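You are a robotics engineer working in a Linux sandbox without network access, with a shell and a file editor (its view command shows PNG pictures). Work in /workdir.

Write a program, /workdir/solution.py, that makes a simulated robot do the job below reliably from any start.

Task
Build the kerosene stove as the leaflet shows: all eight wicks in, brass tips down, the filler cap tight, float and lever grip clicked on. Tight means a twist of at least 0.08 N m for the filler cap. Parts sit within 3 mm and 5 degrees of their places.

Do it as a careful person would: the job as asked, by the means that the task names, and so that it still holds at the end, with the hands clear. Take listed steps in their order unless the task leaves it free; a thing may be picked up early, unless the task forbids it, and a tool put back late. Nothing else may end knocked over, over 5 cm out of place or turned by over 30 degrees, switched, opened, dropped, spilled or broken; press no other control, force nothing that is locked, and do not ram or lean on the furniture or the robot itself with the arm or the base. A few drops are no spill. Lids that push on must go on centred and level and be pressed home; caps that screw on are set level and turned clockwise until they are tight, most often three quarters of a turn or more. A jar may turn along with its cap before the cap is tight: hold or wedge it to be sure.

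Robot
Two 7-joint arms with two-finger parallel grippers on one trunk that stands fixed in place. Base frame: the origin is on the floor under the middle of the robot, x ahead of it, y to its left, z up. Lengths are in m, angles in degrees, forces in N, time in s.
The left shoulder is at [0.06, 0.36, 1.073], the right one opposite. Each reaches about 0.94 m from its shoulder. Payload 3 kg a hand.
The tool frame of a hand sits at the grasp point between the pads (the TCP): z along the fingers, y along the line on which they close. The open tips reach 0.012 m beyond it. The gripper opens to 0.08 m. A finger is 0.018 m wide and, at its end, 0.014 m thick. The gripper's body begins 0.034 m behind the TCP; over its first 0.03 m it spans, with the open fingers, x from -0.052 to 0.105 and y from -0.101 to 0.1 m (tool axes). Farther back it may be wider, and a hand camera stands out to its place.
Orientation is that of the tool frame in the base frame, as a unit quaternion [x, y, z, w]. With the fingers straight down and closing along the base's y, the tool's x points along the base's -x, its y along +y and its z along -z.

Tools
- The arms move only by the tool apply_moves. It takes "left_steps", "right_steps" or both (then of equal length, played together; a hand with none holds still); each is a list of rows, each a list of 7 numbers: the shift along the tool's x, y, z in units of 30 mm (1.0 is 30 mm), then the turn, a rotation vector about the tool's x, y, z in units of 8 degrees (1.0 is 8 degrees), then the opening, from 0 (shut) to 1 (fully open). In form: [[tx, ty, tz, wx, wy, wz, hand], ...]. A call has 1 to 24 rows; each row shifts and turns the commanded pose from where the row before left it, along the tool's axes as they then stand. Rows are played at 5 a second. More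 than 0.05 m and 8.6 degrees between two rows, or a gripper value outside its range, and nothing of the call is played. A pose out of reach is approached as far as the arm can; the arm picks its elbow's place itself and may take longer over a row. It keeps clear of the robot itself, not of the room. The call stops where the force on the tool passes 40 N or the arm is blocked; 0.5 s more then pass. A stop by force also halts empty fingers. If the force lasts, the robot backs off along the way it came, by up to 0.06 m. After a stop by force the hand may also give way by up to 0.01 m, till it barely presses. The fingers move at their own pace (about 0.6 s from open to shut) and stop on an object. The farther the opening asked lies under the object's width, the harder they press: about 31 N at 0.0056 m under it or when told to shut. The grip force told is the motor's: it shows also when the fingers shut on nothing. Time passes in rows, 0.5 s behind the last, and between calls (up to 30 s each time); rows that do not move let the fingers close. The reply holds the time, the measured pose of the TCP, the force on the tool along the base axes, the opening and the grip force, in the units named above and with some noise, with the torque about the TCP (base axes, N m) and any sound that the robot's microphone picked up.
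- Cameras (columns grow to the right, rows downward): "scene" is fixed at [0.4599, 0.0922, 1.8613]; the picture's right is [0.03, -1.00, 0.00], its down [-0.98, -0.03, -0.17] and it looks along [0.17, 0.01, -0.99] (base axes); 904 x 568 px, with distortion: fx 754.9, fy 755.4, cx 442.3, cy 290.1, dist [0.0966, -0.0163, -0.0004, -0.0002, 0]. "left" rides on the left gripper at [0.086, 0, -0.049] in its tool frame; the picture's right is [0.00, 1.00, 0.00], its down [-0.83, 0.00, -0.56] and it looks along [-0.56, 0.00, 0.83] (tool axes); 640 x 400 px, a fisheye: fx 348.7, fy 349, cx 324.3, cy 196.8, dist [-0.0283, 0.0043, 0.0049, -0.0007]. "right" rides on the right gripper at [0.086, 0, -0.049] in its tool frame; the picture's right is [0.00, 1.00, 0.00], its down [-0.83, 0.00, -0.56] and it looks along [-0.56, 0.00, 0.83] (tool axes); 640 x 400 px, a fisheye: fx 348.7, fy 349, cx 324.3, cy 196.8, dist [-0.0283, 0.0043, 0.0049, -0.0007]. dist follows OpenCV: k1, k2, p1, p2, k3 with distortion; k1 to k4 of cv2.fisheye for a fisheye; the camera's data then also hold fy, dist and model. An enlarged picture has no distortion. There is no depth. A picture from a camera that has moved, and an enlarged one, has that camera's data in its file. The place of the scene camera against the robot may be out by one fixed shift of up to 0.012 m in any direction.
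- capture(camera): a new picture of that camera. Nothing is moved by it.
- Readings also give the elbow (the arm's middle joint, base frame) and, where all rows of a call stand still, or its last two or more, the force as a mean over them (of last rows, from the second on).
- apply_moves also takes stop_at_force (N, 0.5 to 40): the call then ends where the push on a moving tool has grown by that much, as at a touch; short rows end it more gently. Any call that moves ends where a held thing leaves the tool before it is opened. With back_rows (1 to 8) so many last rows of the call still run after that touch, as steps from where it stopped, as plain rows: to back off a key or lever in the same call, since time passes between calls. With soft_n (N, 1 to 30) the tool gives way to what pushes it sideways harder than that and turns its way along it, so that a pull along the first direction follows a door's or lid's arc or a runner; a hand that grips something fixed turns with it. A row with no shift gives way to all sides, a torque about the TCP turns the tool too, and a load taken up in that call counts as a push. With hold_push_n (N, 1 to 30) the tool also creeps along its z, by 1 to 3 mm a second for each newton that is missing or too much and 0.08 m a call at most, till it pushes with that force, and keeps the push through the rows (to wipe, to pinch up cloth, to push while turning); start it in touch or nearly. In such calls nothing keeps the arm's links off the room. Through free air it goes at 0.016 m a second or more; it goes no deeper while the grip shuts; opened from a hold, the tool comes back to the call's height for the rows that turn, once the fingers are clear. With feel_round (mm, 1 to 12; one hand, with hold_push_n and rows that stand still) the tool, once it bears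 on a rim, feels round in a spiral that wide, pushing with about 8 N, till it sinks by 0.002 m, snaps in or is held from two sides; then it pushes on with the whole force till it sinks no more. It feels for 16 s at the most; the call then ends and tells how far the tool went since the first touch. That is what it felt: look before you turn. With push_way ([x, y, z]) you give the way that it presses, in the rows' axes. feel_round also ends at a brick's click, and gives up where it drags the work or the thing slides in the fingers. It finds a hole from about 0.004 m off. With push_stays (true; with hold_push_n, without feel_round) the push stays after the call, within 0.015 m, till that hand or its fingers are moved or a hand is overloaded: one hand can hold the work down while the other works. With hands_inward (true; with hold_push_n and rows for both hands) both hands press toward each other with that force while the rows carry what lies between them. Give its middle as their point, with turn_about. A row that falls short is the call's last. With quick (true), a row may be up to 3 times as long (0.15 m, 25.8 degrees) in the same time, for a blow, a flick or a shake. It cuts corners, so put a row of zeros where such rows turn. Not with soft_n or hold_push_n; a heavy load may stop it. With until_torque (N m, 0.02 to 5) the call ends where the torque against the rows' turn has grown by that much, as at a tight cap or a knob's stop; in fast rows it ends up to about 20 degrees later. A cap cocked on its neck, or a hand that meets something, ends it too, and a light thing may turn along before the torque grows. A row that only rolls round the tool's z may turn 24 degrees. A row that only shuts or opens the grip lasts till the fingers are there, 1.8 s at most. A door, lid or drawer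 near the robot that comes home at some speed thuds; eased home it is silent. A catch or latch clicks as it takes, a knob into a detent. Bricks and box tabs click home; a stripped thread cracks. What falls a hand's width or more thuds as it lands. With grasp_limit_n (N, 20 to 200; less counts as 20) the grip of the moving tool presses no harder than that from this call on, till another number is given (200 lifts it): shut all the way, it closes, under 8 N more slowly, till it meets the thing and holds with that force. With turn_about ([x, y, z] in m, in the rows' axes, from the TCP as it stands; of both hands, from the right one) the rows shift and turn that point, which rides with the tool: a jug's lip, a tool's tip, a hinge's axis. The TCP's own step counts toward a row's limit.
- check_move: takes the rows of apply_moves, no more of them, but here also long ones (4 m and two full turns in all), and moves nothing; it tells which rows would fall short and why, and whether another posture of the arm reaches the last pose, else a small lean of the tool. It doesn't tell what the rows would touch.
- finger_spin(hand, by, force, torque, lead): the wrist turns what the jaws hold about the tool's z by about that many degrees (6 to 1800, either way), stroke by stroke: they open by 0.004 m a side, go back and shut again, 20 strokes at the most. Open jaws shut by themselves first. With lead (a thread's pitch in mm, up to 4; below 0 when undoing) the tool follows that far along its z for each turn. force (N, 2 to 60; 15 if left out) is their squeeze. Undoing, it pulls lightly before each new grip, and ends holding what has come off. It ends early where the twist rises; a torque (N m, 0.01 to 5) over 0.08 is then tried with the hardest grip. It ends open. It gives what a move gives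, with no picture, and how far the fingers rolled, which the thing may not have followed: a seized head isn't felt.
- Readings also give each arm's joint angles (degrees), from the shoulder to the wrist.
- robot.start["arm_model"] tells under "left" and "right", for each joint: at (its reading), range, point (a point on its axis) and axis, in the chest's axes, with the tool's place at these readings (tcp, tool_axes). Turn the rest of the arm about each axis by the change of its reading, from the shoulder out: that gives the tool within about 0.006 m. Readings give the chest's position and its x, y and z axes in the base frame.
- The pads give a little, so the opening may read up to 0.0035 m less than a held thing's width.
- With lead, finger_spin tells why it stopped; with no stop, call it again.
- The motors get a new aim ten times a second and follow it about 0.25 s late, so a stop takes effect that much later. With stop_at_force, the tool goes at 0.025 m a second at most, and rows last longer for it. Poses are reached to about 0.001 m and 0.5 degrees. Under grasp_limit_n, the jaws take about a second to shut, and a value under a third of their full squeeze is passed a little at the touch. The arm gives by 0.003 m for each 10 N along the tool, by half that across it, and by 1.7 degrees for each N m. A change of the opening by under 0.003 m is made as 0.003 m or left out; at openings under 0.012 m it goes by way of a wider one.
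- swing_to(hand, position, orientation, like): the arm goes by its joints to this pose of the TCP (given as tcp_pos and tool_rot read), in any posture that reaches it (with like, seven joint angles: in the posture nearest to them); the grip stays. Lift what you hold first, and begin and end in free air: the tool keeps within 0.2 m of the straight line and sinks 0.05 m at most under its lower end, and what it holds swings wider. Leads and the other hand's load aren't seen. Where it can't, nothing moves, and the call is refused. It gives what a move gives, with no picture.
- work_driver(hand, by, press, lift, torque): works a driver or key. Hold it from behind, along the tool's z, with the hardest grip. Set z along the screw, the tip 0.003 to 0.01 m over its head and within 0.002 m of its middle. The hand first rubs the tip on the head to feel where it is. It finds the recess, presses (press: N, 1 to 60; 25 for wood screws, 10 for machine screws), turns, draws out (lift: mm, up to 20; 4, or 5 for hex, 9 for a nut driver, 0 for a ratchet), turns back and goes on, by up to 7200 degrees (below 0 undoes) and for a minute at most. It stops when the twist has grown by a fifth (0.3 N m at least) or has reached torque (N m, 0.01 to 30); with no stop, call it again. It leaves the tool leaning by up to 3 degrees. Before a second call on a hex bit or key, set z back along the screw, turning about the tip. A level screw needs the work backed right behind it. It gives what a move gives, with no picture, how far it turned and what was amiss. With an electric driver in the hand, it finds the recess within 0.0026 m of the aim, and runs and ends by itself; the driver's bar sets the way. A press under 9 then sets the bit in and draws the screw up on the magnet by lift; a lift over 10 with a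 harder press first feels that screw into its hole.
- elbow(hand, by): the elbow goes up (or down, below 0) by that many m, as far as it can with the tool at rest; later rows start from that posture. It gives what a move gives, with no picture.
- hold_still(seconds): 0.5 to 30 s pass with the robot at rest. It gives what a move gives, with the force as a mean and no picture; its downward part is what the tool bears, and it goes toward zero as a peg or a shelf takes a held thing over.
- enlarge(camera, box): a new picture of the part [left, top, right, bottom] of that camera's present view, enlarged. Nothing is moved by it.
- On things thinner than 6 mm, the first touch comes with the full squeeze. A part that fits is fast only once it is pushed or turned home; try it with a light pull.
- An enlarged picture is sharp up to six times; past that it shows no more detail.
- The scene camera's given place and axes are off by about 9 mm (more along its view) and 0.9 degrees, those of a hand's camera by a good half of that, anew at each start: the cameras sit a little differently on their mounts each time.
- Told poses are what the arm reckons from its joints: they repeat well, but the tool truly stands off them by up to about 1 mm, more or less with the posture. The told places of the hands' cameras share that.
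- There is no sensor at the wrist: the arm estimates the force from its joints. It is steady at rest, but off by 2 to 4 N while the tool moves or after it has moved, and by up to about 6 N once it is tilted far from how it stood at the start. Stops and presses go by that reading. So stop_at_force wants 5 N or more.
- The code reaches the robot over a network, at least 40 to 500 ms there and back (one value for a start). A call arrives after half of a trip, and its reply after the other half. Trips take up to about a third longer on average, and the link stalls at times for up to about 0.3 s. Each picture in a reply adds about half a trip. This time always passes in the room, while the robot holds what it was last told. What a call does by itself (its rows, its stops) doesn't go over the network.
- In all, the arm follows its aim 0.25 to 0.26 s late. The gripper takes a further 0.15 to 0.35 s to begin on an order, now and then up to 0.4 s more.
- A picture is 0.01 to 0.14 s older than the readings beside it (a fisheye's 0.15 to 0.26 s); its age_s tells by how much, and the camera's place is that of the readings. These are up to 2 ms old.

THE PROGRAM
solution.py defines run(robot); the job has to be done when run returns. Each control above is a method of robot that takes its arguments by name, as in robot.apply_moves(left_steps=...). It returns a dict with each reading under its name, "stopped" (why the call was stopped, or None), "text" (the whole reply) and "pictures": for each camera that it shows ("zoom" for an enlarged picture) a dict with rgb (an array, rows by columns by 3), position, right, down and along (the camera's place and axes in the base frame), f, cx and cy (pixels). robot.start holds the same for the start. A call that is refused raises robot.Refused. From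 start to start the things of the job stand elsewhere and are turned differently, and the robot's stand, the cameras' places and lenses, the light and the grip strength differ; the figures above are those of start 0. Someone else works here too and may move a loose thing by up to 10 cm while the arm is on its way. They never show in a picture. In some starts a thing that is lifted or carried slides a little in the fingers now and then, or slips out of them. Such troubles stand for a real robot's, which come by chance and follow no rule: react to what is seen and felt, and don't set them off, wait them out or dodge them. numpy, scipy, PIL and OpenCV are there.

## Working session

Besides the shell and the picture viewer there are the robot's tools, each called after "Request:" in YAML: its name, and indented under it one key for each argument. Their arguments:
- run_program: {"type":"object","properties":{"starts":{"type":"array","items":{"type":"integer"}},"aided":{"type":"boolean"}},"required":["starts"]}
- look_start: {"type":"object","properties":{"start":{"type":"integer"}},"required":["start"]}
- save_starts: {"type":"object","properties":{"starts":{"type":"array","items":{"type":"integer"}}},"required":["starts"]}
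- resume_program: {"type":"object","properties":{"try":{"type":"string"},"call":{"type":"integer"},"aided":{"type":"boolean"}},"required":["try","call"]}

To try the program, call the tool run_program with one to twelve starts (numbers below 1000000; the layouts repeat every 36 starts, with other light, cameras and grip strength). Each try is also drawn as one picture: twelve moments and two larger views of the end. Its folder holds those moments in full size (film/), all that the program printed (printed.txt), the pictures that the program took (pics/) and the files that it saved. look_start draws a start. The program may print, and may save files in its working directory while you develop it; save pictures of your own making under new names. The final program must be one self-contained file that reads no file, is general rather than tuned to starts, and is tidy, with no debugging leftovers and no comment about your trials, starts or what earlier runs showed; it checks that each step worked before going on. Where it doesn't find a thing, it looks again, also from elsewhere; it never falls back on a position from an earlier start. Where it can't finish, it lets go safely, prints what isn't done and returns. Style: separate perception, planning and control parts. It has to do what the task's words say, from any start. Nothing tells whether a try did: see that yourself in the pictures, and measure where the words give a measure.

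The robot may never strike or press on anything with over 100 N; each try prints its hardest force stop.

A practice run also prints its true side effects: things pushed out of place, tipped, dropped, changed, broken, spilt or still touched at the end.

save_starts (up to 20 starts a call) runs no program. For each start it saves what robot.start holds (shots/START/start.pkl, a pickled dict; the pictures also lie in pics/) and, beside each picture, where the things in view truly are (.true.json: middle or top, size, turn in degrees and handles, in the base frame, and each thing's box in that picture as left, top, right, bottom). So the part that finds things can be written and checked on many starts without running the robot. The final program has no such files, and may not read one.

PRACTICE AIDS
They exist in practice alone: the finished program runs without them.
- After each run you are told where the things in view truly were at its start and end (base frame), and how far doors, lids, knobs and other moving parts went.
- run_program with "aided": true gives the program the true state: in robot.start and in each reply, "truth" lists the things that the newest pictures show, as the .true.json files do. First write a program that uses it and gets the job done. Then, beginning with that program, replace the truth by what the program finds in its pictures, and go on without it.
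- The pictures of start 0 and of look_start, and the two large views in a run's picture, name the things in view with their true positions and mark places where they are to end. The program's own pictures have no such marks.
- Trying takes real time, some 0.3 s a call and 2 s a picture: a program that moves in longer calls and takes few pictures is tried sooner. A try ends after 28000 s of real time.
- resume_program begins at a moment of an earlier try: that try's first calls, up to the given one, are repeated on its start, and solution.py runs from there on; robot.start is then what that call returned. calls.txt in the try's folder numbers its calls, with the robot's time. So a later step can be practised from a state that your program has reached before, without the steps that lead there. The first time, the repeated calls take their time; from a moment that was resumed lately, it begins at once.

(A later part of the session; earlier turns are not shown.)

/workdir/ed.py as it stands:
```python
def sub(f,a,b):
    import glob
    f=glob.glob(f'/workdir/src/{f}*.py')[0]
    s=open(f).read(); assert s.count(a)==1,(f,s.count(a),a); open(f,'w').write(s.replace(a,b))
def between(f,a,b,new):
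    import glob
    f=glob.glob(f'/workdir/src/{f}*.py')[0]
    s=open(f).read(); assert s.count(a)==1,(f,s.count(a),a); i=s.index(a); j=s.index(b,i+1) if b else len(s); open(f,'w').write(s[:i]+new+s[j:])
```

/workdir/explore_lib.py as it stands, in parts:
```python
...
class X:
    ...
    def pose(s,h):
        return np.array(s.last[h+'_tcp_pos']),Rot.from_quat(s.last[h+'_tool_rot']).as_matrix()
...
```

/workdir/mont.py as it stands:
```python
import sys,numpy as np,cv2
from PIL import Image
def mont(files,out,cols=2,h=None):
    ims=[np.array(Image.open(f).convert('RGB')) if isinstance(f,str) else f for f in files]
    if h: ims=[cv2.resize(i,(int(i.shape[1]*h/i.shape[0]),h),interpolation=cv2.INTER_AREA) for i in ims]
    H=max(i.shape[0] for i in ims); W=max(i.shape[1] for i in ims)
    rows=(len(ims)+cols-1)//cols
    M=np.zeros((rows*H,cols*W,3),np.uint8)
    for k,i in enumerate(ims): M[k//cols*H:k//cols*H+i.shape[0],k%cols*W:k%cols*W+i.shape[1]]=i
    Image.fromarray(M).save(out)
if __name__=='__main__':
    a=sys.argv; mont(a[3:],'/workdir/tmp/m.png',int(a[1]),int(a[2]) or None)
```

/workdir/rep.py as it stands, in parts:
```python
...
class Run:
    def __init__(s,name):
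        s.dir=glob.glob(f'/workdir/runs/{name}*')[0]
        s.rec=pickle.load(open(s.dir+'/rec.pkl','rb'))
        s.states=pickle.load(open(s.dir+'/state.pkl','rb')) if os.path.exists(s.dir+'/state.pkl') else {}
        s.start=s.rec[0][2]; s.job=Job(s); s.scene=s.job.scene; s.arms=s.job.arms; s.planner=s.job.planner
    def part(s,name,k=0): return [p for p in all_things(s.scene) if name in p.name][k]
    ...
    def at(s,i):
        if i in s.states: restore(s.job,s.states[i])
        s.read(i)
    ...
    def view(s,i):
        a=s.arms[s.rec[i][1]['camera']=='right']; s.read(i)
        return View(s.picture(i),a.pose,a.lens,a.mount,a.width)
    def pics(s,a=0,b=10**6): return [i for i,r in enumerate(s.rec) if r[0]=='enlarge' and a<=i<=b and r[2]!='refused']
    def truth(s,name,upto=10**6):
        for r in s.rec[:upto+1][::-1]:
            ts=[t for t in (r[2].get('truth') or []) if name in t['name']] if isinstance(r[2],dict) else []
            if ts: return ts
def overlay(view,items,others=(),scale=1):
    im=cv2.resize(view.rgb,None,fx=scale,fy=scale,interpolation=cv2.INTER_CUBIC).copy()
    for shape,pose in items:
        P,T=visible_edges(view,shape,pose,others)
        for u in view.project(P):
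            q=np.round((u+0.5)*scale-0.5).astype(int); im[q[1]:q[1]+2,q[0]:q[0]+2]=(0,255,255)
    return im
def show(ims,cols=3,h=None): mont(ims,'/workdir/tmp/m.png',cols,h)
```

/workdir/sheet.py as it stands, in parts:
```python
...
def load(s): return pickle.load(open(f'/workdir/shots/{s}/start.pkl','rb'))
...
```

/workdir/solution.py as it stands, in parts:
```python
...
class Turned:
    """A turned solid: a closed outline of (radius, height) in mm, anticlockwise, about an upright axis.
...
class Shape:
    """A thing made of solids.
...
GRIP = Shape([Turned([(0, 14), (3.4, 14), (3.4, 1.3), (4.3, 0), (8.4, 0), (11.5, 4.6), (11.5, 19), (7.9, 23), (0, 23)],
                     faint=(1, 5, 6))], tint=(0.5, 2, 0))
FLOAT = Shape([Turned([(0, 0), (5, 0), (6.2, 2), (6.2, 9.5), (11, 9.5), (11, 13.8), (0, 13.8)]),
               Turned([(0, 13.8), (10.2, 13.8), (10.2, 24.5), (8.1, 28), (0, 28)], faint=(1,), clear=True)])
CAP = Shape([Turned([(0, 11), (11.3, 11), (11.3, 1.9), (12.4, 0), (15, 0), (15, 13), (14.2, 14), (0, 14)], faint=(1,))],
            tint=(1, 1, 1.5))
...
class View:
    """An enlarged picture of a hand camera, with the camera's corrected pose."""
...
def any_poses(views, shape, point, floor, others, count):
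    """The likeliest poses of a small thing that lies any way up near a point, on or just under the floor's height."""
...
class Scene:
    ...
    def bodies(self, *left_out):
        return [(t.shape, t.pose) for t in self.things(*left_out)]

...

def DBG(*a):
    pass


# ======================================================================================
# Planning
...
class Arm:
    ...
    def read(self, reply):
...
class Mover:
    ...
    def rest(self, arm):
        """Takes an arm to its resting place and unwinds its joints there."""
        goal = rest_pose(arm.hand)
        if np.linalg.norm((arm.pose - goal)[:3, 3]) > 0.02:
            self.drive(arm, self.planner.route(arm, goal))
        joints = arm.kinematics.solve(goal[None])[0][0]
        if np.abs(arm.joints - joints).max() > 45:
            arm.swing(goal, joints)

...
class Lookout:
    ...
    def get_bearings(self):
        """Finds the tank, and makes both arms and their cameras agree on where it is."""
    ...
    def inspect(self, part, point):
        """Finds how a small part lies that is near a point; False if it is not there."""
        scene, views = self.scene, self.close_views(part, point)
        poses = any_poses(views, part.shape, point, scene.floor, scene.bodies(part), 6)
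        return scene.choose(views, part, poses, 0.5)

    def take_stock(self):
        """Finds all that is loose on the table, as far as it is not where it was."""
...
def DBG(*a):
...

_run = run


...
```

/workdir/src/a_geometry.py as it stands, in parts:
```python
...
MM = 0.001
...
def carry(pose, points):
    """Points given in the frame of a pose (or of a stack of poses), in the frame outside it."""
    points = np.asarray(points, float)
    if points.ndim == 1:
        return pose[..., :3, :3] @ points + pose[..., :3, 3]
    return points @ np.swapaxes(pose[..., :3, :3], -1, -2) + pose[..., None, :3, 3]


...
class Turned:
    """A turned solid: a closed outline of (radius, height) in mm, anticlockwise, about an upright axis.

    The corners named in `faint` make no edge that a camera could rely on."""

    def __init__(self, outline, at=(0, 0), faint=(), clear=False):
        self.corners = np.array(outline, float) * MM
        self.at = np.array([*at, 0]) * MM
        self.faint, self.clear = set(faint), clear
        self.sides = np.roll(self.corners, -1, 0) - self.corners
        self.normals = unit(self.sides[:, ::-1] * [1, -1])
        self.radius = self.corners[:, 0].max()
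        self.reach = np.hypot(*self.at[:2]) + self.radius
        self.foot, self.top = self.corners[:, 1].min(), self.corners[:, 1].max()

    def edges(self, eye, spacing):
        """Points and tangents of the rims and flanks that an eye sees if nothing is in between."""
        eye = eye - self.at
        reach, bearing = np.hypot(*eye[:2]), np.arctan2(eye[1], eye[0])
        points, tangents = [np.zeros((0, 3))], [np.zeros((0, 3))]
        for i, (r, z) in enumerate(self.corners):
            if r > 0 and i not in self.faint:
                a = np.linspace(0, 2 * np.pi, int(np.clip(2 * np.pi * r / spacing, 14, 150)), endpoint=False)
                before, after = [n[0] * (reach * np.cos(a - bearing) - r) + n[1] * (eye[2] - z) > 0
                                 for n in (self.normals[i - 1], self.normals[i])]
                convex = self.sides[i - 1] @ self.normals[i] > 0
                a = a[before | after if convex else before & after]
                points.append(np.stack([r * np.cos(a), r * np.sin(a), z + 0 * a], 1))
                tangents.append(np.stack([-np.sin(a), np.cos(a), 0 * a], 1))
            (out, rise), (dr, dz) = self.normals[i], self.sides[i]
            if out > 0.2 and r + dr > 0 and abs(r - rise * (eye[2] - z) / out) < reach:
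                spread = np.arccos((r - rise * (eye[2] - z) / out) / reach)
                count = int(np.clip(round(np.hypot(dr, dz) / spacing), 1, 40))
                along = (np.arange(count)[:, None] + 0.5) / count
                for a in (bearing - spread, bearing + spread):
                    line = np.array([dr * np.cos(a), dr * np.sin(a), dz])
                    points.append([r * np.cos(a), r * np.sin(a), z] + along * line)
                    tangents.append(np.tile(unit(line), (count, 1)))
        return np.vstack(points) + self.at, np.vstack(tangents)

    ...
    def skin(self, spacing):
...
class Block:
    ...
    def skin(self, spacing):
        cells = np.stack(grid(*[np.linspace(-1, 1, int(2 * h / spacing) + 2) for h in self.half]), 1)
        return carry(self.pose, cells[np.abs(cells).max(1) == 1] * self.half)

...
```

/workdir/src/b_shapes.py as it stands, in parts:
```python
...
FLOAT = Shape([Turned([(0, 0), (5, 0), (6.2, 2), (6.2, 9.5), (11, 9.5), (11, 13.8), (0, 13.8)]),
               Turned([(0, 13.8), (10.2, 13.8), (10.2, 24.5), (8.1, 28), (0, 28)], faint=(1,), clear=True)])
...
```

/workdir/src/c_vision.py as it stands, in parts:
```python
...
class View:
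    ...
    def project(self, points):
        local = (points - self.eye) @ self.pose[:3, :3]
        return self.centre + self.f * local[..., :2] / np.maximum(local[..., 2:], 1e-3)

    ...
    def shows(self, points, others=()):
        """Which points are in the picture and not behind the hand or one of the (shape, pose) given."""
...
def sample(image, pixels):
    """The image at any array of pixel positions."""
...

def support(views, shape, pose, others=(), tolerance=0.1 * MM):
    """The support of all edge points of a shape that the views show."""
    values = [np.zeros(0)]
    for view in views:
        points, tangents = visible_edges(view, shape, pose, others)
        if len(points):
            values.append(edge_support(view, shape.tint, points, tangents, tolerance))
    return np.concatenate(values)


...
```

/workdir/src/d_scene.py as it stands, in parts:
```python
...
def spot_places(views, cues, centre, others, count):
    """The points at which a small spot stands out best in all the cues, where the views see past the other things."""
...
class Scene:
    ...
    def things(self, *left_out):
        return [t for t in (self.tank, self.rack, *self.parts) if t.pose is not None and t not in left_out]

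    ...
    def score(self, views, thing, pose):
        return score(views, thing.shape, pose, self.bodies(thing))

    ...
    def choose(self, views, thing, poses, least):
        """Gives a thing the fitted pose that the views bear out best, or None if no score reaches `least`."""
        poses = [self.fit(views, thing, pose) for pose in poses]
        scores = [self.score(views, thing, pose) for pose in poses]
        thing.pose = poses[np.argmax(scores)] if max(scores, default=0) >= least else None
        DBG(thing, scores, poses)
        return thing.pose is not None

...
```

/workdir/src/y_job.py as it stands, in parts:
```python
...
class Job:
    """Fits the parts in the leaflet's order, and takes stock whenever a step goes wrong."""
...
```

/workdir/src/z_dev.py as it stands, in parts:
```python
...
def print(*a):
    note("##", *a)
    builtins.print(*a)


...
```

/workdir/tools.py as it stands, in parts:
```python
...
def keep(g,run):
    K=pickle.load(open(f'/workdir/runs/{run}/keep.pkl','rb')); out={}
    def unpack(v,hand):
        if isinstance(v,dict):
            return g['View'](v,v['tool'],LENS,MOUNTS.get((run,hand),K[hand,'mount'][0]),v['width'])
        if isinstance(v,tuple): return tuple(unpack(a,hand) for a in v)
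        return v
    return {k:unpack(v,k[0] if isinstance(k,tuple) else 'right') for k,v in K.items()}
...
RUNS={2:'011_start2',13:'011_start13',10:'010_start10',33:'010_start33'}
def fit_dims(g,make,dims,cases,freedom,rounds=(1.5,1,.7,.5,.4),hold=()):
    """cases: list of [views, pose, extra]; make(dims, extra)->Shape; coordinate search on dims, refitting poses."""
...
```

View /workdir/tmp/m.png

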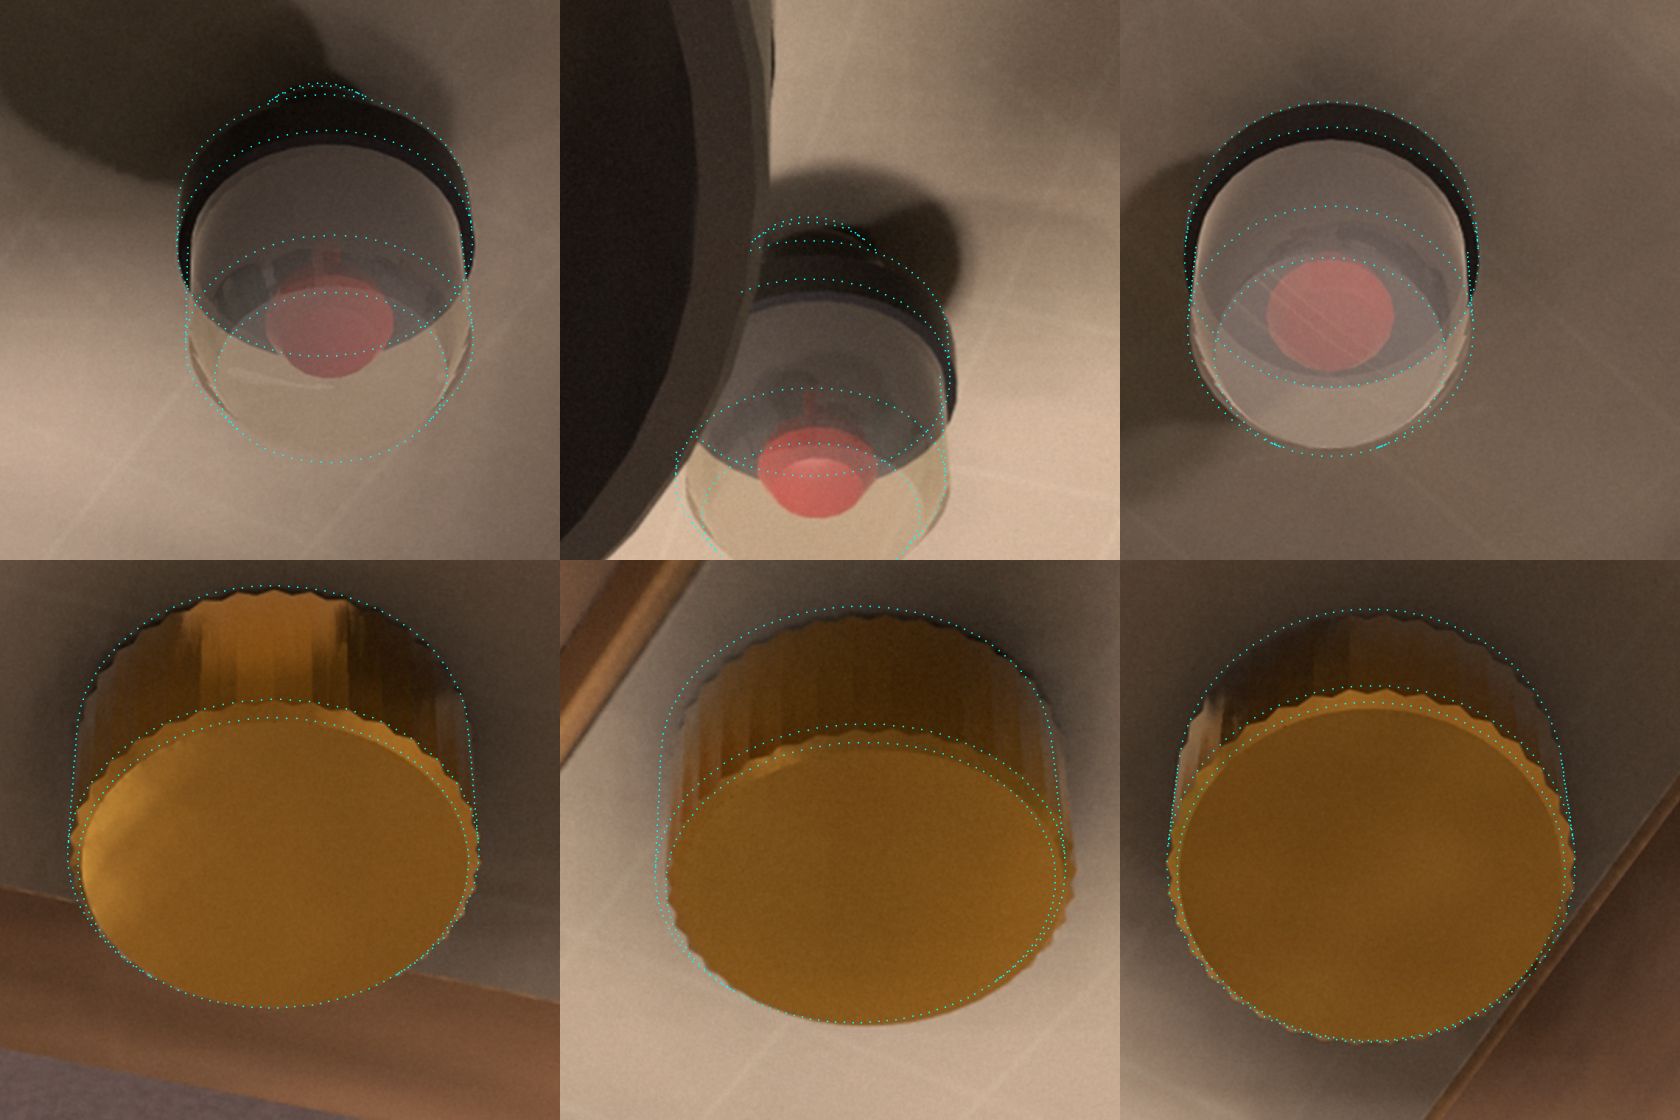

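```bash
cd /workdir && python - <<'EOF'
from ed import *
sub('a','''    The corners named in `faint` make no edge that a camera could rely on."""

    def __init__(self, outline, at=(0, 0), faint=(), clear=False):''','''    The corners named in `faint` make no edge that a camera could rely on, the `blunt` ones only
    where they bound the solid's image."""

    def __init__(self, outline, at=(0, 0), faint=(), blunt=(), clear=False):''')
sub('a','self.faint, self.clear = set(faint), clear','self.faint, self.blunt, self.clear = faint, blunt, clear')
sub('a','a = a[before | after if convex else before & after]','a = a[before ^ after if i in self.blunt else before | after if convex else before & after]')
sub('c','def support(views, shape, pose, others=(), tolerance=0.1 * MM):','def support(views, shape, pose, others=(), tolerance=0.3 * MM):')
EOF
cat > u1.py <<'EOF'
from rep import *
import tools
R=Run('013'); R.at(100); S=R.scene
f=R.part('float'); V=[R.view(i) for i in (90,100)]
K={s:tools.keep(g,r) for s,r in tools.RUNS.items()}
for s in K: print(s,[k for k in K[s] if k[1]!='survey'][:30])
EOF
python u1.py
```

```text
2 ['overview', ('right', 'tank', 1), ('right', 'fingers', 1, 0.08), ('right', 'fingers', 1, 0.03), ('right', 'tank', 2), ('right', 'tank', 3), ('right', 'fingers', 3, 0.08), ('right', 'fingers', 3, 0.03), ('right', 'tank', 4), ('right', 'mount'), 'leaflet', ('left', 'tank', 1), ('left', 'fingers', 1, 0.08), ('left', 'fingers', 1, 0.03), ('left', 'tank', 2), ('left', 'tank', 3), ('left', 'fingers', 3, 0.08), ('left', 'fingers', 3, 0.03), ('left', 'tank', 4), ('left', 'mount')]
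13 ['overview', ('right', 'tank', 1), ('right', 'fingers', 1, 0.08), ('right', 'fingers', 1, 0.03), ('right', 'tank', 2), ('right', 'tank', 3), ('right', 'fingers', 3, 0.08), ('right', 'fingers', 3, 0.03), ('right', 'tank', 4), ('right', 'mount'), 'leaflet', ('left', 'tank', 1), ('left', 'fingers', 1, 0.08), ('left', 'fingers', 1, 0.03), ('left', 'tank', 2), ('left', 'tank', 3), ('left', 'fingers', 3, 0.08), ('left', 'fingers', 3, 0.03), ('left', 'tank', 4), ('left', 'mount')]
10 ['overview', ('right', 'tank', 1), ('right', 'fingers', 1, 0.08), ('right', 'fingers', 1, 0.03), ('right', 'tank', 2), ('right', 'tank', 3), ('right', 'fingers', 3, 0.08), ('right', 'fingers', 3, 0.03), ('right', 'tank', 4), ('right', 'tank', 5), ('right', 'mount'), 'leaflet', ('left', 'tank', 1), ('left', 'fingers', 1, 0.08), ('left', 'fingers', 1, 0.03), ('left', 'tank', 2), ('left', 'tank', 3), ('left', 'fingers', 3, 0.08), ('left', 'fingers', 3, 0.03), ('left', 'tank', 4), ('left', 'tank', 5), ('left', 'mount')]
33 ['overview', ('right', 'tank', 1), ('right', 'fingers', 1, 0.08), ('right', 'fingers', 1, 0.03), ('right', 'tank', 2), ('right', 'tank', 3), ('right', 'fingers', 3, 0.08), ('right', 'fingers', 3, 0.03), ('right', 'tank', 4), ('right', 'tank', 5), ('right', 'mount'), 'leaflet', ('left', 'tank', 1), ('left', 'fingers', 1, 0.08), ('left', 'fingers', 1, 0.03), ('left', 'tank', 2), ('left', 'tank', 3), ('left', 'fingers', 3, 0.08), ('left', 'fingers', 3, 0.03), ('left', 'tank', 4), ('left', 'tank', 5), ('left', 'mount')]
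```

```bash
cd /workdir && cat build.sh && python - <<'EOF'
from ed import *
between('b','FLOAT = Shape','CAP = Shape','''FLOAT = Shape([Turned([(0, 0), (5, 0), (6.2, 2), (6.2, 9.5), (11, 9.5), (11, 13.8), (0, 13.8)], blunt=(1, 2, 5)),
               Turned([(0, 13.8), (10, 13.8), (10, 24.5), (8.1, 27.8), (0, 27.8)], blunt=(2, 3), clear=True),
               Turned([(0, 19.5), (4.3, 19.5), (4.3, 21.5), (3, 24), (0, 24)], blunt=(1, 2, 3))], tint=(1, 1.5, 0.5))
''')
sub('b','''                     faint=(1, 5, 6))], tint=(0.5, 2, 0))''','''                     faint=(1,), blunt=(5, 6))], tint=(0.5, 2, 0))''')
sub('h','''        poses = any_poses(views, part.shape, point, scene.floor, scene.bodies(part), 6)
''','''        poses = any_poses(views, part.shape, point, scene.floor, scene.bodies(part), 6)
        DBG("views", part.name, [v.index for v in views])
''')
sub('g','if np.abs(arm.joints - joints).max() > 45:','if np.abs(arm.joints - joints).max() > 30:')
sub('z','''_run = run
''','''_view_init = View.__init__


def _vinit(self, *a):
    _view_init(self, *a)
    self.index = len(_REC) - 1


View.__init__ = _vinit
_run = run


def stock_only(self):
    self.lookout.get_bearings()
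    self.lookout.take_stock()
''')
EOF
cat > build.sh <<'EOF'
#!/bin/bash
cd /workdir
if [ "$1" = dev ]; then cat src/[a-z]_*.py > solution.py; [ -n "$2" ] && printf "\n$2\n" >> solution.py
else cat src/[a-y]_*.py | python -c "
import sys,re
s=sys.stdin.read()
s=s.replace('\n\ndef DBG(*a):\n    pass\n','')
s=re.sub(r'(?m)^ *DBG\(.*\n','',s)
sys.stdout.write(s)" > solution.py; fi
python -m py_compile solution.py && wc -l solution.py
EOF
./build.sh dev "Job.build = stock_only"
```

```text
#!/bin/bash
cd /workdir
if [ "$1" = dev ]; then cat src/[a-z]_*.py > solution.py; else cat src/[a-y]_*.py > solution.py; fi
python3 -c "import ast;ast.parse(open('/workdir/solution.py').read())" && wc -l solution.py
1980 solution.py
```

Request:
run_program:
  starts: [2,13,33,1]
  aided: true

```text
start 2: the program ran to its end; ended at 211 s after 103 calls; force stops 0; side effects: none; picture: runs/014_start2/film.png
truly, at the start (base frame, m): stove wick middle [0.571, 0.182, 0.797], turned -90.0 degrees; stove wick middle [0.609, 0.182, 0.797], turned -90.0 degrees; stove wick middle [0.571, 0.144, 0.797], turned -90.0 degrees; stove wick middle [0.609, 0.144, 0.797], turned -90.0 degrees; stove wick middle [0.571, 0.106, 0.797], turned -90.0 degrees; stove wick middle [0.609, 0.106, 0.797], turned -90.0 degrees; stove wick middle [0.571, 0.068, 0.797], turned -90.0 degrees; stove wick middle [0.609, 0.068, 0.797], turned -90.0 degrees; inner sleeve middle [0.562, -0.298, 0.796], turned -81.0 degrees; outer sleeve middle [0.77, -0.27, 0.794], turned -90.0 degrees; heat jacket middle [0.739, -0.408, 0.792], turned -90.0 degrees; flame plate middle [0.585, -0.425, 0.761], turned 17.0 degrees; pot stand middle [0.754, 0.231, 0.821], turned 113.0 degrees; filler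 cap middle [0.56, 0.026, 0.758], turned 1.0 degrees; oil float middle [0.605, -0.004, 0.762], turned -39.0 degrees; lever grip middle [0.49, 0.074, 0.751], turned 80.0 degrees
truly, at the end (base frame, m): stove wick middle [0.571, 0.182, 0.797], turned -90.0 degrees; stove wick middle [0.609, 0.182, 0.797], turned -90.0 degrees; stove wick middle [0.571, 0.144, 0.797], turned -90.0 degrees; stove wick middle [0.609, 0.144, 0.797], turned -90.0 degrees; stove wick middle [0.571, 0.106, 0.797], turned -90.0 degrees; stove wick middle [0.609, 0.106, 0.797], turned -90.0 degrees; stove wick middle [0.571, 0.068, 0.797], turned -90.0 degrees; stove wick middle [0.609, 0.068, 0.797], turned -90.0 degrees; inner sleeve middle [0.562, -0.298, 0.796], turned -81.0 degrees; outer sleeve middle [0.77, -0.27, 0.794], turned -90.0 degrees; heat jacket middle [0.739, -0.408, 0.792], turned -90.0 degrees; flame plate middle [0.585, -0.425, 0.761], turned 17.0 degrees; pot stand middle [0.754, 0.231, 0.821], turned 113.0 degrees; filler cap middle [0.56, 0.026, 0.758], turned 1.0 degrees; oil float middle [0.605, -0.004, 0.762], turned -39.0 degrees; lever grip middle [0.49, 0.074, 0.751], turned 80.0 degrees
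cpu 88

start 13: the program ran to its end; ended at 228 s after 118 calls; force stops 0; side effects: none; picture: runs/014_start13/film.png
truly, at the start (base frame, m): stove wick middle [0.471, 0.232, 0.797], turned -90.0 degrees; stove wick middle [0.509, 0.232, 0.797], turned -90.0 degrees; stove wick middle [0.471, 0.194, 0.797], turned -90.0 degrees; stove wick middle [0.509, 0.194, 0.797], turned -90.0 degrees; stove wick middle [0.471, 0.156, 0.797], turned -90.0 degrees; stove wick middle [0.509, 0.156, 0.797], turned -90.0 degrees; stove wick middle [0.471, 0.118, 0.797], turned -90.0 degrees; stove wick middle [0.509, 0.118, 0.797], turned -90.0 degrees; inner sleeve middle [0.481, -0.195, 0.796], turned 110.0 degrees; outer sleeve middle [0.67, -0.22, 0.794], turned -90.0 degrees; heat jacket middle [0.66, -0.38, 0.792], turned -90.0 degrees; flame plate middle [0.454, -0.358, 0.761], turned -118.0 degrees; pot stand middle [0.685, 0.302, 0.821], turned -41.0 degrees; filler cap middle [0.409, 0.263, 0.755], turned -131.0 degrees; oil float middle [0.491, -0.126, 0.762], turned 141.0 degrees; lever grip middle [0.418, 0.203, 0.762], turned -29.0 degrees
truly, at the end (base frame, m): stove wick middle [0.471, 0.232, 0.797], turned -90.0 degrees; stove wick middle [0.509, 0.232, 0.797], turned -90.0 degrees; stove wick middle [0.471, 0.194, 0.797], turned -90.0 degrees; stove wick middle [0.509, 0.194, 0.797], turned -90.0 degrees; stove wick middle [0.471, 0.156, 0.797], turned -90.0 degrees; stove wick middle [0.509, 0.156, 0.797], turned -90.0 degrees; stove wick middle [0.471, 0.118, 0.797], turned -90.0 degrees; stove wick middle [0.509, 0.118, 0.797], turned -90.0 degrees; inner sleeve middle [0.481, -0.195, 0.796], turned 110.0 degrees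; outer sleeve middle [0.67, -0.22, 0.794], turned -90.0 degrees; heat jacket middle [0.66, -0.38, 0.792], turned -90.0 degrees; flame plate middle [0.454, -0.358, 0.761], turned -118.0 degrees; pot stand middle [0.685, 0.302, 0.821], turned -41.0 degrees; filler cap middle [0.409, 0.263, 0.755], turned -131.0 degrees; oil float middle [0.491, -0.126, 0.762], turned 141.0 degrees; lever grip middle [0.418, 0.203, 0.762], turned -29.0 degrees
cpu 101

start 33: the program ran to its end; ended at 212 s after 105 calls; force stops 0; side effects: none; picture: runs/014_start33/film.png
truly, at the start (base frame, m): stove wick middle [0.371, 0.132, 0.797], turned -90.0 degrees; stove wick middle [0.409, 0.132, 0.797], turned -90.0 degrees; stove wick middle [0.371, 0.094, 0.797], turned -90.0 degrees; stove wick middle [0.409, 0.094, 0.797], turned -90.0 degrees; stove wick middle [0.371, 0.056, 0.797], turned -90.0 degrees; stove wick middle [0.409, 0.056, 0.797], turned -90.0 degrees; stove wick middle [0.371, 0.018, 0.797], turned -90.0 degrees; stove wick middle [0.409, 0.018, 0.797], turned -90.0 degrees; inner sleeve middle [0.318, -0.327, 0.796], turned 60.0 degrees; outer sleeve middle [0.57, -0.32, 0.794], turned -90.0 degrees; heat jacket middle [0.56, -0.48, 0.792], turned -90.0 degrees; flame plate middle [0.402, -0.442, 0.761], turned 156.0 degrees; pot stand middle [0.556, 0.154, 0.821], turned -18.0 degrees; filler cap middle [0.349, -0.033, 0.758], turned 37.0 degrees; oil float middle [0.413, -0.167, 0.762], turned 172.0 degrees; lever grip middle [0.442, 0.01, 0.762], turned -162.0 degrees
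truly, at the end (base frame, m): stove wick middle [0.371, 0.132, 0.797], turned -90.0 degrees; stove wick middle [0.409, 0.132, 0.797], turned -90.0 degrees; stove wick middle [0.371, 0.094, 0.797], turned -90.0 degrees; stove wick middle [0.409, 0.094, 0.797], turned -90.0 degrees; stove wick middle [0.371, 0.056, 0.797], turned -90.0 degrees; stove wick middle [0.409, 0.056, 0.797], turned -90.0 degrees; stove wick middle [0.371, 0.018, 0.797], turned -90.0 degrees; stove wick middle [0.409, 0.018, 0.797], turned -90.0 degrees; inner sleeve middle [0.318, -0.327, 0.796], turned 60.0 degrees; outer sleeve middle [0.57, -0.32, 0.794], turned -90.0 degrees; heat jacket middle [0.56, -0.48, 0.792], turned -90.0 degrees; flame plate middle [0.402, -0.442, 0.761], turned 156.0 degrees; pot stand middle [0.556, 0.154, 0.821], turned -18.0 degrees; filler cap middle [0.349, -0.033, 0.758], turned 37.0 degrees; oil float middle [0.413, -0.167, 0.762], turned 172.0 degrees; lever grip middle [0.442, 0.01, 0.762], turned -162.0 degrees
cpu 85

start 1: the program ran to its end; ended at 238 s after 117 calls; force stops 0; side effects: none; picture: runs/014_start1/film.png
truly, at the start (base frame, m): stove wick middle [0.671, 0.282, 0.797], turned -90.0 degrees; stove wick middle [0.709, 0.282, 0.797], turned -90.0 degrees; stove wick middle [0.671, 0.244, 0.797], turned -90.0 degrees; stove wick middle [0.709, 0.244, 0.797], turned -90.0 degrees; stove wick middle [0.671, 0.206, 0.797], turned -90.0 degrees; stove wick middle [0.709, 0.206, 0.797], turned -90.0 degrees; stove wick middle [0.671, 0.168, 0.797], turned -90.0 degrees; stove wick middle [0.709, 0.168, 0.797], turned -90.0 degrees; inner sleeve middle [0.62, -0.134, 0.796], turned 71.0 degrees; outer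 sleeve middle [0.87, -0.17, 0.794], turned -90.0 degrees; heat jacket middle [0.86, -0.33, 0.792], turned -90.0 degrees; flame plate middle [0.65, -0.31, 0.761], turned 73.0 degrees; pot stand middle [0.853, 0.285, 0.821], turned -90.0 degrees; filler cap middle [0.605, 0.208, 0.754], turned -57.0 degrees; oil float middle [0.707, 0.033, 0.762], turned -166.0 degrees; lever grip middle [0.66, 0.117, 0.762], turned -15.0 degrees
truly, at the end (base frame, m): stove wick middle [0.671, 0.282, 0.797], turned -90.0 degrees; stove wick middle [0.709, 0.282, 0.797], turned -90.0 degrees; stove wick middle [0.671, 0.244, 0.797], turned -90.0 degrees; stove wick middle [0.709, 0.244, 0.797], turned -90.0 degrees; stove wick middle [0.671, 0.206, 0.797], turned -90.0 degrees; stove wick middle [0.709, 0.206, 0.797], turned -90.0 degrees; stove wick middle [0.671, 0.168, 0.797], turned -90.0 degrees; stove wick middle [0.709, 0.168, 0.797], turned -90.0 degrees; inner sleeve middle [0.62, -0.134, 0.796], turned 71.0 degrees; outer sleeve middle [0.87, -0.17, 0.794], turned -90.0 degrees; heat jacket middle [0.86, -0.33, 0.792], turned -90.0 degrees; flame plate middle [0.65, -0.31, 0.761], turned 73.0 degrees; pot stand middle [0.853, 0.285, 0.821], turned -90.0 degrees; filler cap middle [0.605, 0.208, 0.754], turned -57.0 degrees; oil float middle [0.707, 0.033, 0.762], turned -166.0 degrees; lever grip middle [0.66, 0.117, 0.762], turned -15.0 degrees
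cpu 97
```

```bash
cd /workdir && for s in 2 13 33 1; do echo == $s; grep -v '^ ' runs/014_start$s/log.txt | cut -c1-190 | grep -v "block\|mat \|jacket\|sleeve"; done
```

```text
== 2
CAL right [2.8, -3.8, 1.5, -0.4, -0.1, -0.1] [739.4, -80.4, 749.8, 0.0, 0.0, 0.3] 0.5 True
CAL left [1.3, -6.5, -8.9, -0.2, 0.1, 0.2] [739.9, -79.7, 751.4, 0.0, 0.0, 0.2] 0.18 True
FOUND pot stand [0.8, 0.17, 0.22] [0, 3, 0] [752.86, 231.05, 819.74] [true1: err [-1.1, 0.0, -1.3] tilt 0 vs 0.0]
FOUND flame plate [0.78, 0.42, 0.4, 0.3] [0, 11, 0, 8] [585.34, -426.4, 759.84] [true1: err [0.3, -1.4, -1.2] tilt 0 vs 0.0]
VIEWS lever grip [63, 68, 73]
FOUND lever grip [0.69, 0.76, 0.7, 0.76, 0.57, 0.57] [93, 86, 93, 86, 91, 93] [489.85, 73.66, 750.77] [true1: err [-0.1, -0.3, -0.2] tilt 85 vs 86.0]
VIEWS filler cap [78, 83, 88]
FOUND filler cap [0.7, 0.44, 0.7, 0.7, 0.54, 0.68] [0, 180, 0, 0, 13, 0] [559.18, 26.08, 756.84] [true1: err [-0.8, 0.1, -1.2] tilt 0 vs 0.0]
VIEWS float [94, 99, 103]
FOUND float [0.55, 0.39, 0.39, 0.39, 0.39, 0.33] [65, 5, 35, 34, 57, 94] [493.28, 74.08, 750.55] [true1: err [-111.7, 78.1, -11.4] tilt 96 vs 65.2]
== 13
CAL right [1.2, -0.3, -6.9, -0.6, -0.1, -0.2] [639.8, -29.7, 750.6, 0.0, 0.0, -0.2] 0.33 True
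CAL left [3.0, 0.5, -2.0, -0.1, 0.1, -0.0] [639.8, -29.5, 750.6, 0.0, 0.0, -0.1] 0.37 True
FOUND pot stand [0.86, 0.1, 0.12, 0.14] [0, 0, 0, 0] [685.1, 302.24, 820.51] [true1: err [0.1, 0.2, -0.5] tilt 0 vs 0.0]
FOUND flame plate [0.81, 0.52, 0.3, 0.31] [5, 7, 0, 0] [453.6, -357.46, 758.34] [true1: err [-0.4, 0.5, -2.7] tilt 0 vs 4.9]
VIEWS lever grip [62, 67, 72]
FOUND lever grip [0.89, 0.63, 0.89, 0.89, 0.89, 0.89] [0, 178, 0, 0, 0, 0] [417.8, 203.23, 762.11] [true1: err [-0.2, 0.2, 0.1] tilt 0 vs 0.0]
VIEWS filler cap [76, 81, 86]
FOUND filler cap [0.54, 0.8, 0.43, 0.8, 0.43, 0.42] [142, 40, 22, 40, 24, 5] [408.57, 263.4, 755.02] [true1: err [-0.4, 0.4, 0.0] tilt 40 vs 40.4]
VIEWS float [92, 97, 103]
FOUND float [0.4, 0.42, 0.29, 0.47, 0.39, 0.34] [12, 14, 11, 30, 33, 33] None 
VIEWS float [107, 113, 118]
FOUND float [0.71, 0.71, 0.26, 0.29, 0.45, 0.24] [96, 96, 17, 20, 107, 5] [490.91, -125.25, 761.88] [true1: err [-0.1, 0.7, -0.1] tilt 96 vs 96.0]
== 33
CAL right [3.3, -1.9, -4.7, 0.6, 0.0, -0.1] [540.2, -129.7, 750.8, 0.0, 0.0, 0.2] 0.28 True
CAL left [-4.6, 1.3, 6.4, 0.1, -0.4, 0.2] [539.3, -129.0, 749.6, 0.0, 0.0, -0.1] 0.23 True
FOUND pot stand [0.86] [0] [555.88, 153.79, 820.71] [true1: err [-0.1, -0.2, -0.3] tilt 0 vs 0.0]
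FOUND flame plate [0.77, 0.41, 0.16, 0.24] [0, 0, 0, 0] [402.32, -442.36, 760.81] [true1: err [0.3, -0.4, -0.2] tilt 0 vs 0.0]
VIEWS lever grip [62, 67, 72]
FOUND lever grip [0.78, 0.57, 0.78, 0.78, 0.78, 0.55] [0, 178, 0, 0, 0, 12] [442.33, 10.5, 762.31] [true1: err [0.3, 0.5, 0.3] tilt 0 vs 0.0]
VIEWS filler cap [77, 83, 89]
FOUND filler cap [0.74, 0.41, 0.74, 0.61, 0.74, 0.74] [0, 180, 0, 12, 0, 0] [349.47, -32.91, 757.81] [true1: err [0.5, 0.1, -0.2] tilt 0 vs 0.0]
VIEWS float [94, 100, 105]
FOUND float [0.76, 0.79, 0.77, 0.75, 0.53, 0.7] [6, 7, 11, 6, 175, 12] [442.15, 9.55, 759.86] [true1: err [29.1, 176.5, -2.1] tilt 96 vs 7.0]
== 1
CAL right [-2.9, -1.4, -10.5, 0.1, 0.1, -0.2] [839.8, 20.0, 750.5, 0.0, 0.0, 0.1] 0.22 True
CAL left [-3.5, 2.5, 2.4, -0.5, 0.2, 0.2] [840.0, 19.7, 750.2, 0.0, 0.0, -0.2] 0.17 True
FOUND pot stand [0.84, 0.25] [0, 2] [853.01, 284.95, 820.37] [true1: err [0.0, -0.0, -0.6] tilt 0 vs 0.0]
FOUND flame plate [0.87, 0.37, 0.24] [0, 0, 0] [650.47, -310.13, 760.47] [true1: err [0.5, -0.1, -0.5] tilt 0 vs 0.0]
VIEWS lever grip [63, 68, 72]
FOUND lever grip [0.85, 0.64, 0.68, 0.85, 0.63, 0.63] [0, 179, 11, 0, 15, 12] [660.04, 117.18, 761.97] [true1: err [0.0, 0.2, -0.0] tilt 0 vs 0.0]
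VIEWS filler cap [78, 83, 88]
FOUND filler cap [0.43, 0.76, 0.76, 0.56, 0.69, 0.38] [150, 30, 30, 25, 29, 22] [605.29, 208.31, 753.78] [true1: err [0.3, 0.3, -0.2] tilt 30 vs 30.4]
VIEWS float [94, 98, 103]
FOUND float [0.36, 0.2, 0.2, 0.26, 0.11, 0.17] [86, 95, 93, 70, 98, 89] None 
VIEWS float [107, 112, 117]
FOUND float [0.65, 0.28, 0.25, 0.3, 0.65, 0.39] [96, 24, 15, 27, 96, 110] [706.65, 32.16, 761.82] [true1: err [-0.3, -0.8, -0.2] tilt 96 vs 95.5]
```

```bash
cd /workdir && cat > u1.py <<'EOF'
from rep import *
import tools
cases=[];
for run,idx,rough in (('014_start13',(107,113,118),None),('014_start1',(107,112,117),None),('013',(90,95,100),(.54,-.16))):
    R=Run(run) if run!='014_start1' else Run('014_start1/'[:-1]); 
    if run=='014_start1':
        R.dir='/workdir/runs/014_start1'; R.rec=pickle.load(open(R.dir+'/rec.pkl','rb')); R.states=pickle.load(open(R.dir+'/state.pkl','rb')); R.start=R.rec[0][2]; R.job=Job(R); R.scene=R.job.scene; R.arms=R.job.arms
    R.at(idx[-1]); S=R.scene; f=R.part('float'); V=[R.view(i) for i in idx]
    c=np.array(R.truth('float')[0]['centre'])
    S.choose(V,f,any_poses(V,FLOAT,c,S.floor,S.bodies(f),3),0)
    for v in V: cases.append([[v],f.pose,None,S.bodies(f)])
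def mk(q,e):
    return Shape([Turned([(0, 0), (q['r0'], 0), (q['r1'], q['z1']), (q['r1'], q['z2']), (q['r2'], q['z2']), (q['r2'], q['z3']), (0, q['z3'])], blunt=(1, 2, 5)),
               Turned([(0, q['z3']), (q['r3'], q['z3']), (q['r3'], q['z4']), (q['r4'], q['z5']), (0, q['z5'])], blunt=(2, 3), clear=True),
               Turned([(0, q['z6']), (q['r5'], q['z6']), (q['r5'], q['z7']), (q['r6'], q['z8']), (0, q['z8'])], blunt=(1, 2, 3))], tint=(1, 1.5, 0.5))
d=dict(r0=5,r1=6.2,z1=2,z2=9.5,r2=11,z3=13.8,r3=10,z4=24.5,r4=8.1,z5=27.8,z6=19.5,r5=4.3,z7=21.5,r6=3,z8=24)
d=tools.fit_dims(g,mk,d,cases,(.7,.7,.7,1,1,1),rounds=(1.5,1,.7,.5))
print(d); sh=mk(d,0)
print([round(score(c[0],sh,c[1],c[3]),2) for c in cases])
z=lambda im: cv2.resize(im[240:1040,240:1040],(500,500),interpolation=cv2.INTER_AREA)
show([z(overlay(c[0][0],[(sh,c[1])],c[3],2)) for c in cases[:6]],3)
EOF
sed -i "s#s.dir=glob.glob(f'/workdir/runs/{name}\*')\[0\]#s.dir=sorted(glob.glob(f'/workdir/runs/{name}*'))[0]#" rep.py; python u1.py
```

```text
FOUND float [0.71, 0.71, 0.28] [96, 96, 22] [490.91, -125.25, 761.88] 
FOUND float [0.65, 0.26, 0.26] [96, 22, 23] [706.65, 32.16, 761.82] 
FOUND float [0.62, 0.45, 0.62] [0, 20, 0] [539.92, -159.53, 764.28] 
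{'r0': 4.88, 'r1': 6.0, 'z1': 2.23, 'z2': 9.88, 'r2': 11.0, 'z3': 13.8, 'r3': 10.0, 'z4': 24.0, 'r4': 6.97, 'z5': 27.68, 'z6': 21.65, 'r5': 4.42, 'z7': 22.18, 'r6': 3.38, 'z8': 24.0}
[np.float64(0.76), np.float64(0.78), np.float64(0.75), np.float64(0.72), np.float64(0.77), np.float64(0.64), np.float64(0.69), np.float64(0.68), np.float64(0.81)]
```

View /workdir/tmp/m.png

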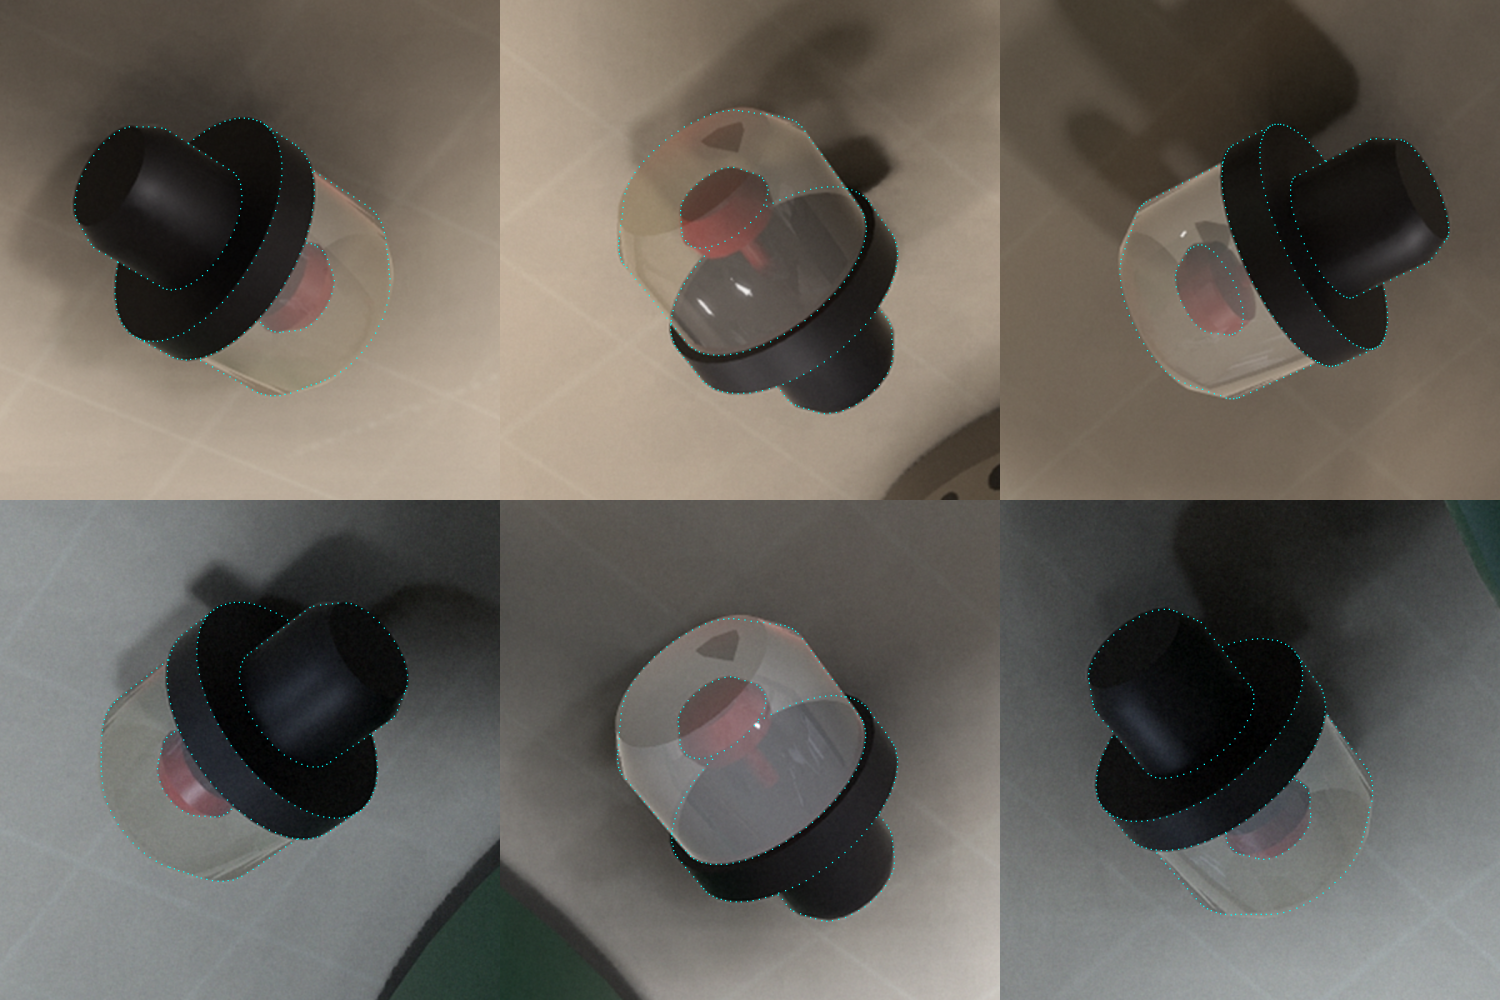

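```bash
cd /workdir && python - <<'EOF'
from ed import *
between('b','FLOAT = Shape','CAP = Shape','''FLOAT = Shape([Turned([(0, 0), (4.9, 0), (6, 2.2), (6, 9.9), (11, 9.9), (11, 13.8), (0, 13.8)], faint=(3,), blunt=(1, 2, 4, 5)),
               Turned([(0, 13.8), (10, 13.8), (10, 24), (7, 27.7), (0, 27.7)], blunt=(2, 3), clear=True),
               Turned([(0, 20.5), (4.5, 20.5), (3.6, 24), (0, 24)], blunt=(1, 2))], tint=(1, 1.5, 0.5))
''')
EOF
sed -i "s#s.dir=sorted(glob.glob(f'/workdir/runs/{name}\*'))\[0\]#s.dir=(glob.glob(f'/workdir/runs/{name}') or sorted(glob.glob(f'/workdir/runs/{name}*')))[0]#" rep.py
cat > u1.py <<'EOF'
from rep import *
import re
for run in ('014_start2','014_start13','014_start33','014_start1','013'):
    R=Run(run); P=R.pics(); n=len(R.rec)-1 if run!='013' else 100
    R.at(n); S=R.scene
    first=[i for i in P if R.states[i]['unseen'] is None][0]
    surv=[i for i in P if i<first][-10:]
    V=[R.view(i) for i in surv]; print(run,surv)
    for name in ('grip','cap','float'):
        p=R.part(name); t=np.array(R.truth(name)[0]['centre']) if run!='013' or name!='grip' else np.array([.662,.07,.762])
        R.part('float').pose=None
        sp=spot_places(V,p.kind.cues,S.tank.pose[:3,3],[(x.shape,x.pose) for x in S.things(p) if not x.small or name=='float'],5)
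        print('  ',name,[((s-t)[:2]*1e3).round().astype(int).tolist() for s in sp])
    close=[i for i in P if i>=first]
    for name in ('grip','cap','float'):
        p=R.part(name); t=np.array(R.truth(name,100)[0]['centre'])
        VV=[v for v in map(R.view,close) if np.linalg.norm(v.project(t)-320)<120][:3]
        if not VV: continue
        if name=='float': S.choose(VV,p,any_poses(VV,FLOAT,t,S.floor,S.bodies(p),3),0)
        pts=carry(p.pose,p.shape.solids[0].skin(.004))
        print('  ',name,[np.median(sample(v.colour,v.project(pts[v.shows(pts,S.bodies(p))])),0).round(2).tolist() for v in VV])
EOF
python u1.py 2>&1 | sed 's/\([0-9]\.[0-9][0-9]\)[0-9]*/\1/g'
```

```text
014_start2 [39, 40, 41, 45, 46, 51, 52, 53, 57, 58]
   grip [[-1, 1], [-3, -264], [119, -82], [12, -372], [9, -429]]
   cap [[-1, -4], [-71, 46], [-41, -456], [-56, 196], [-56, -191]]
   float [[-106, 81], [2, -1], [-3, 204], [-121, -179], [-116, -216]]
   grip [[4.26, 1.08, 0.62], [3.95, 0.92, 0.56], [4.21, 0.94, 0.55]]
   cap [[4.07, 0.34, 0.93], [4.25, 0.31, 0.87], [4.65, 0.28, 0.87]]
014_start13 [39, 40, 41, 45, 46, 51, 52, 53, 57, 58]
   grip [[-3, 5], [74, -320], [-31, 62], [-43, -18], [-11, -268]]
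   cap [[6, -3], [21, -58], [8, -648], [8, -590], [-4, -243]]
   float [[-69, 316], [1, 4], [-101, 384], [16, 379], [24, 226]]
   grip [[4.28, 1.11, 0.70], [3.92, 0.74, 0.54], [4.32, 1.15, 0.73]]
   cap [[4.98, 0.25, 0.87], [4.40, 0.36, 1.03], [4.57, 0.31, 0.93]]
FOUND float [0.79, 0.79, 0.29] [96, 96, 20] [490.84, -125.55, 761.93] 
   float [[3.61, 0.07, 0.09], [4.34, 0.07, 0.09], [3.56, 0.07, 0.11]]
014_start33 [39, 40, 41, 45, 46, 51, 52, 53, 57, 58]
   grip [[-2, 3], [-132, -740], [-94, -740], [-162, 208], [-39, -177]]
   cap [[-1, 1], [79, 48], [-46, -79], [-56, 268], [-44, -22]]
   float [[30, 167], [-3, 0], [117, -133], [-103, -563], [-65, -563]]
   grip [[4.03, 0.75, 0.49], [4.23, 0.74, 0.46], [3.98, 0.76, 0.47]]
   cap [[4.51, 0.21, 0.81], [4.63, 0.20, 0.80], [4.61, 0.23, 0.82]]
014_start1 [39, 40, 41, 45, 46, 52, 53, 54, 58, 59]
   grip [[0, 1], [-40, 501], [-73, -29], [-70, 126], [-83, -509]]
   cap [[5, 2], [55, -93], [15, -550], [-5, -503], [0, 127]]
   float [[148, 87], [0, -3], [250, 292], [0, 270], [-105, 585]]
   grip [[4.13, 0.80, 0.46], [4.32, 1.0, 0.50], [4.07, 0.63, 0.31]]
   cap [[4.88, 0.15, 0.70], [4.44, 0.25, 0.83], [4.53, 0.18, 0.72]]
FOUND float [0.73, 0.31, 0.73] [96, 27, 96] [706.71, 32.44, 761.84] 
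   float [[3.55, -0.03, -0.07], [4.32, 0.00, -0.00], [3.35, -0.01, -0.01]]
013 [39, 40, 41, 45, 46, 51, 52, 53, 57, 58]
   grip [[1, 0], [-127, -240], [-124, -223], [-219, -425], [-219, 365]]
   cap [[-2, -1], [168, 347], [-32, -86], [-29, 159], [-32, 494]]
   float [[0, 7], [23, 360], [125, 220], [205, 167], [-140, 225]]
   grip [[3.86, 0.91, 0.62], [4.01, 1.04, 0.72], [4.03, 0.88, 0.61]]
   cap [[4.38, 0.38, 1.01], [4.34, 0.37, 1.04], [4.28, 0.37, 1.01]]
FOUND float [0.62, 0.47, 0.62] [0, 19, 0] [539.89, -159.55, 764.23] 
   float [[4.28, 0.15, 0.18], [4.28, 0.14, 0.18], [4.65, 0.14, 0.17]]
```

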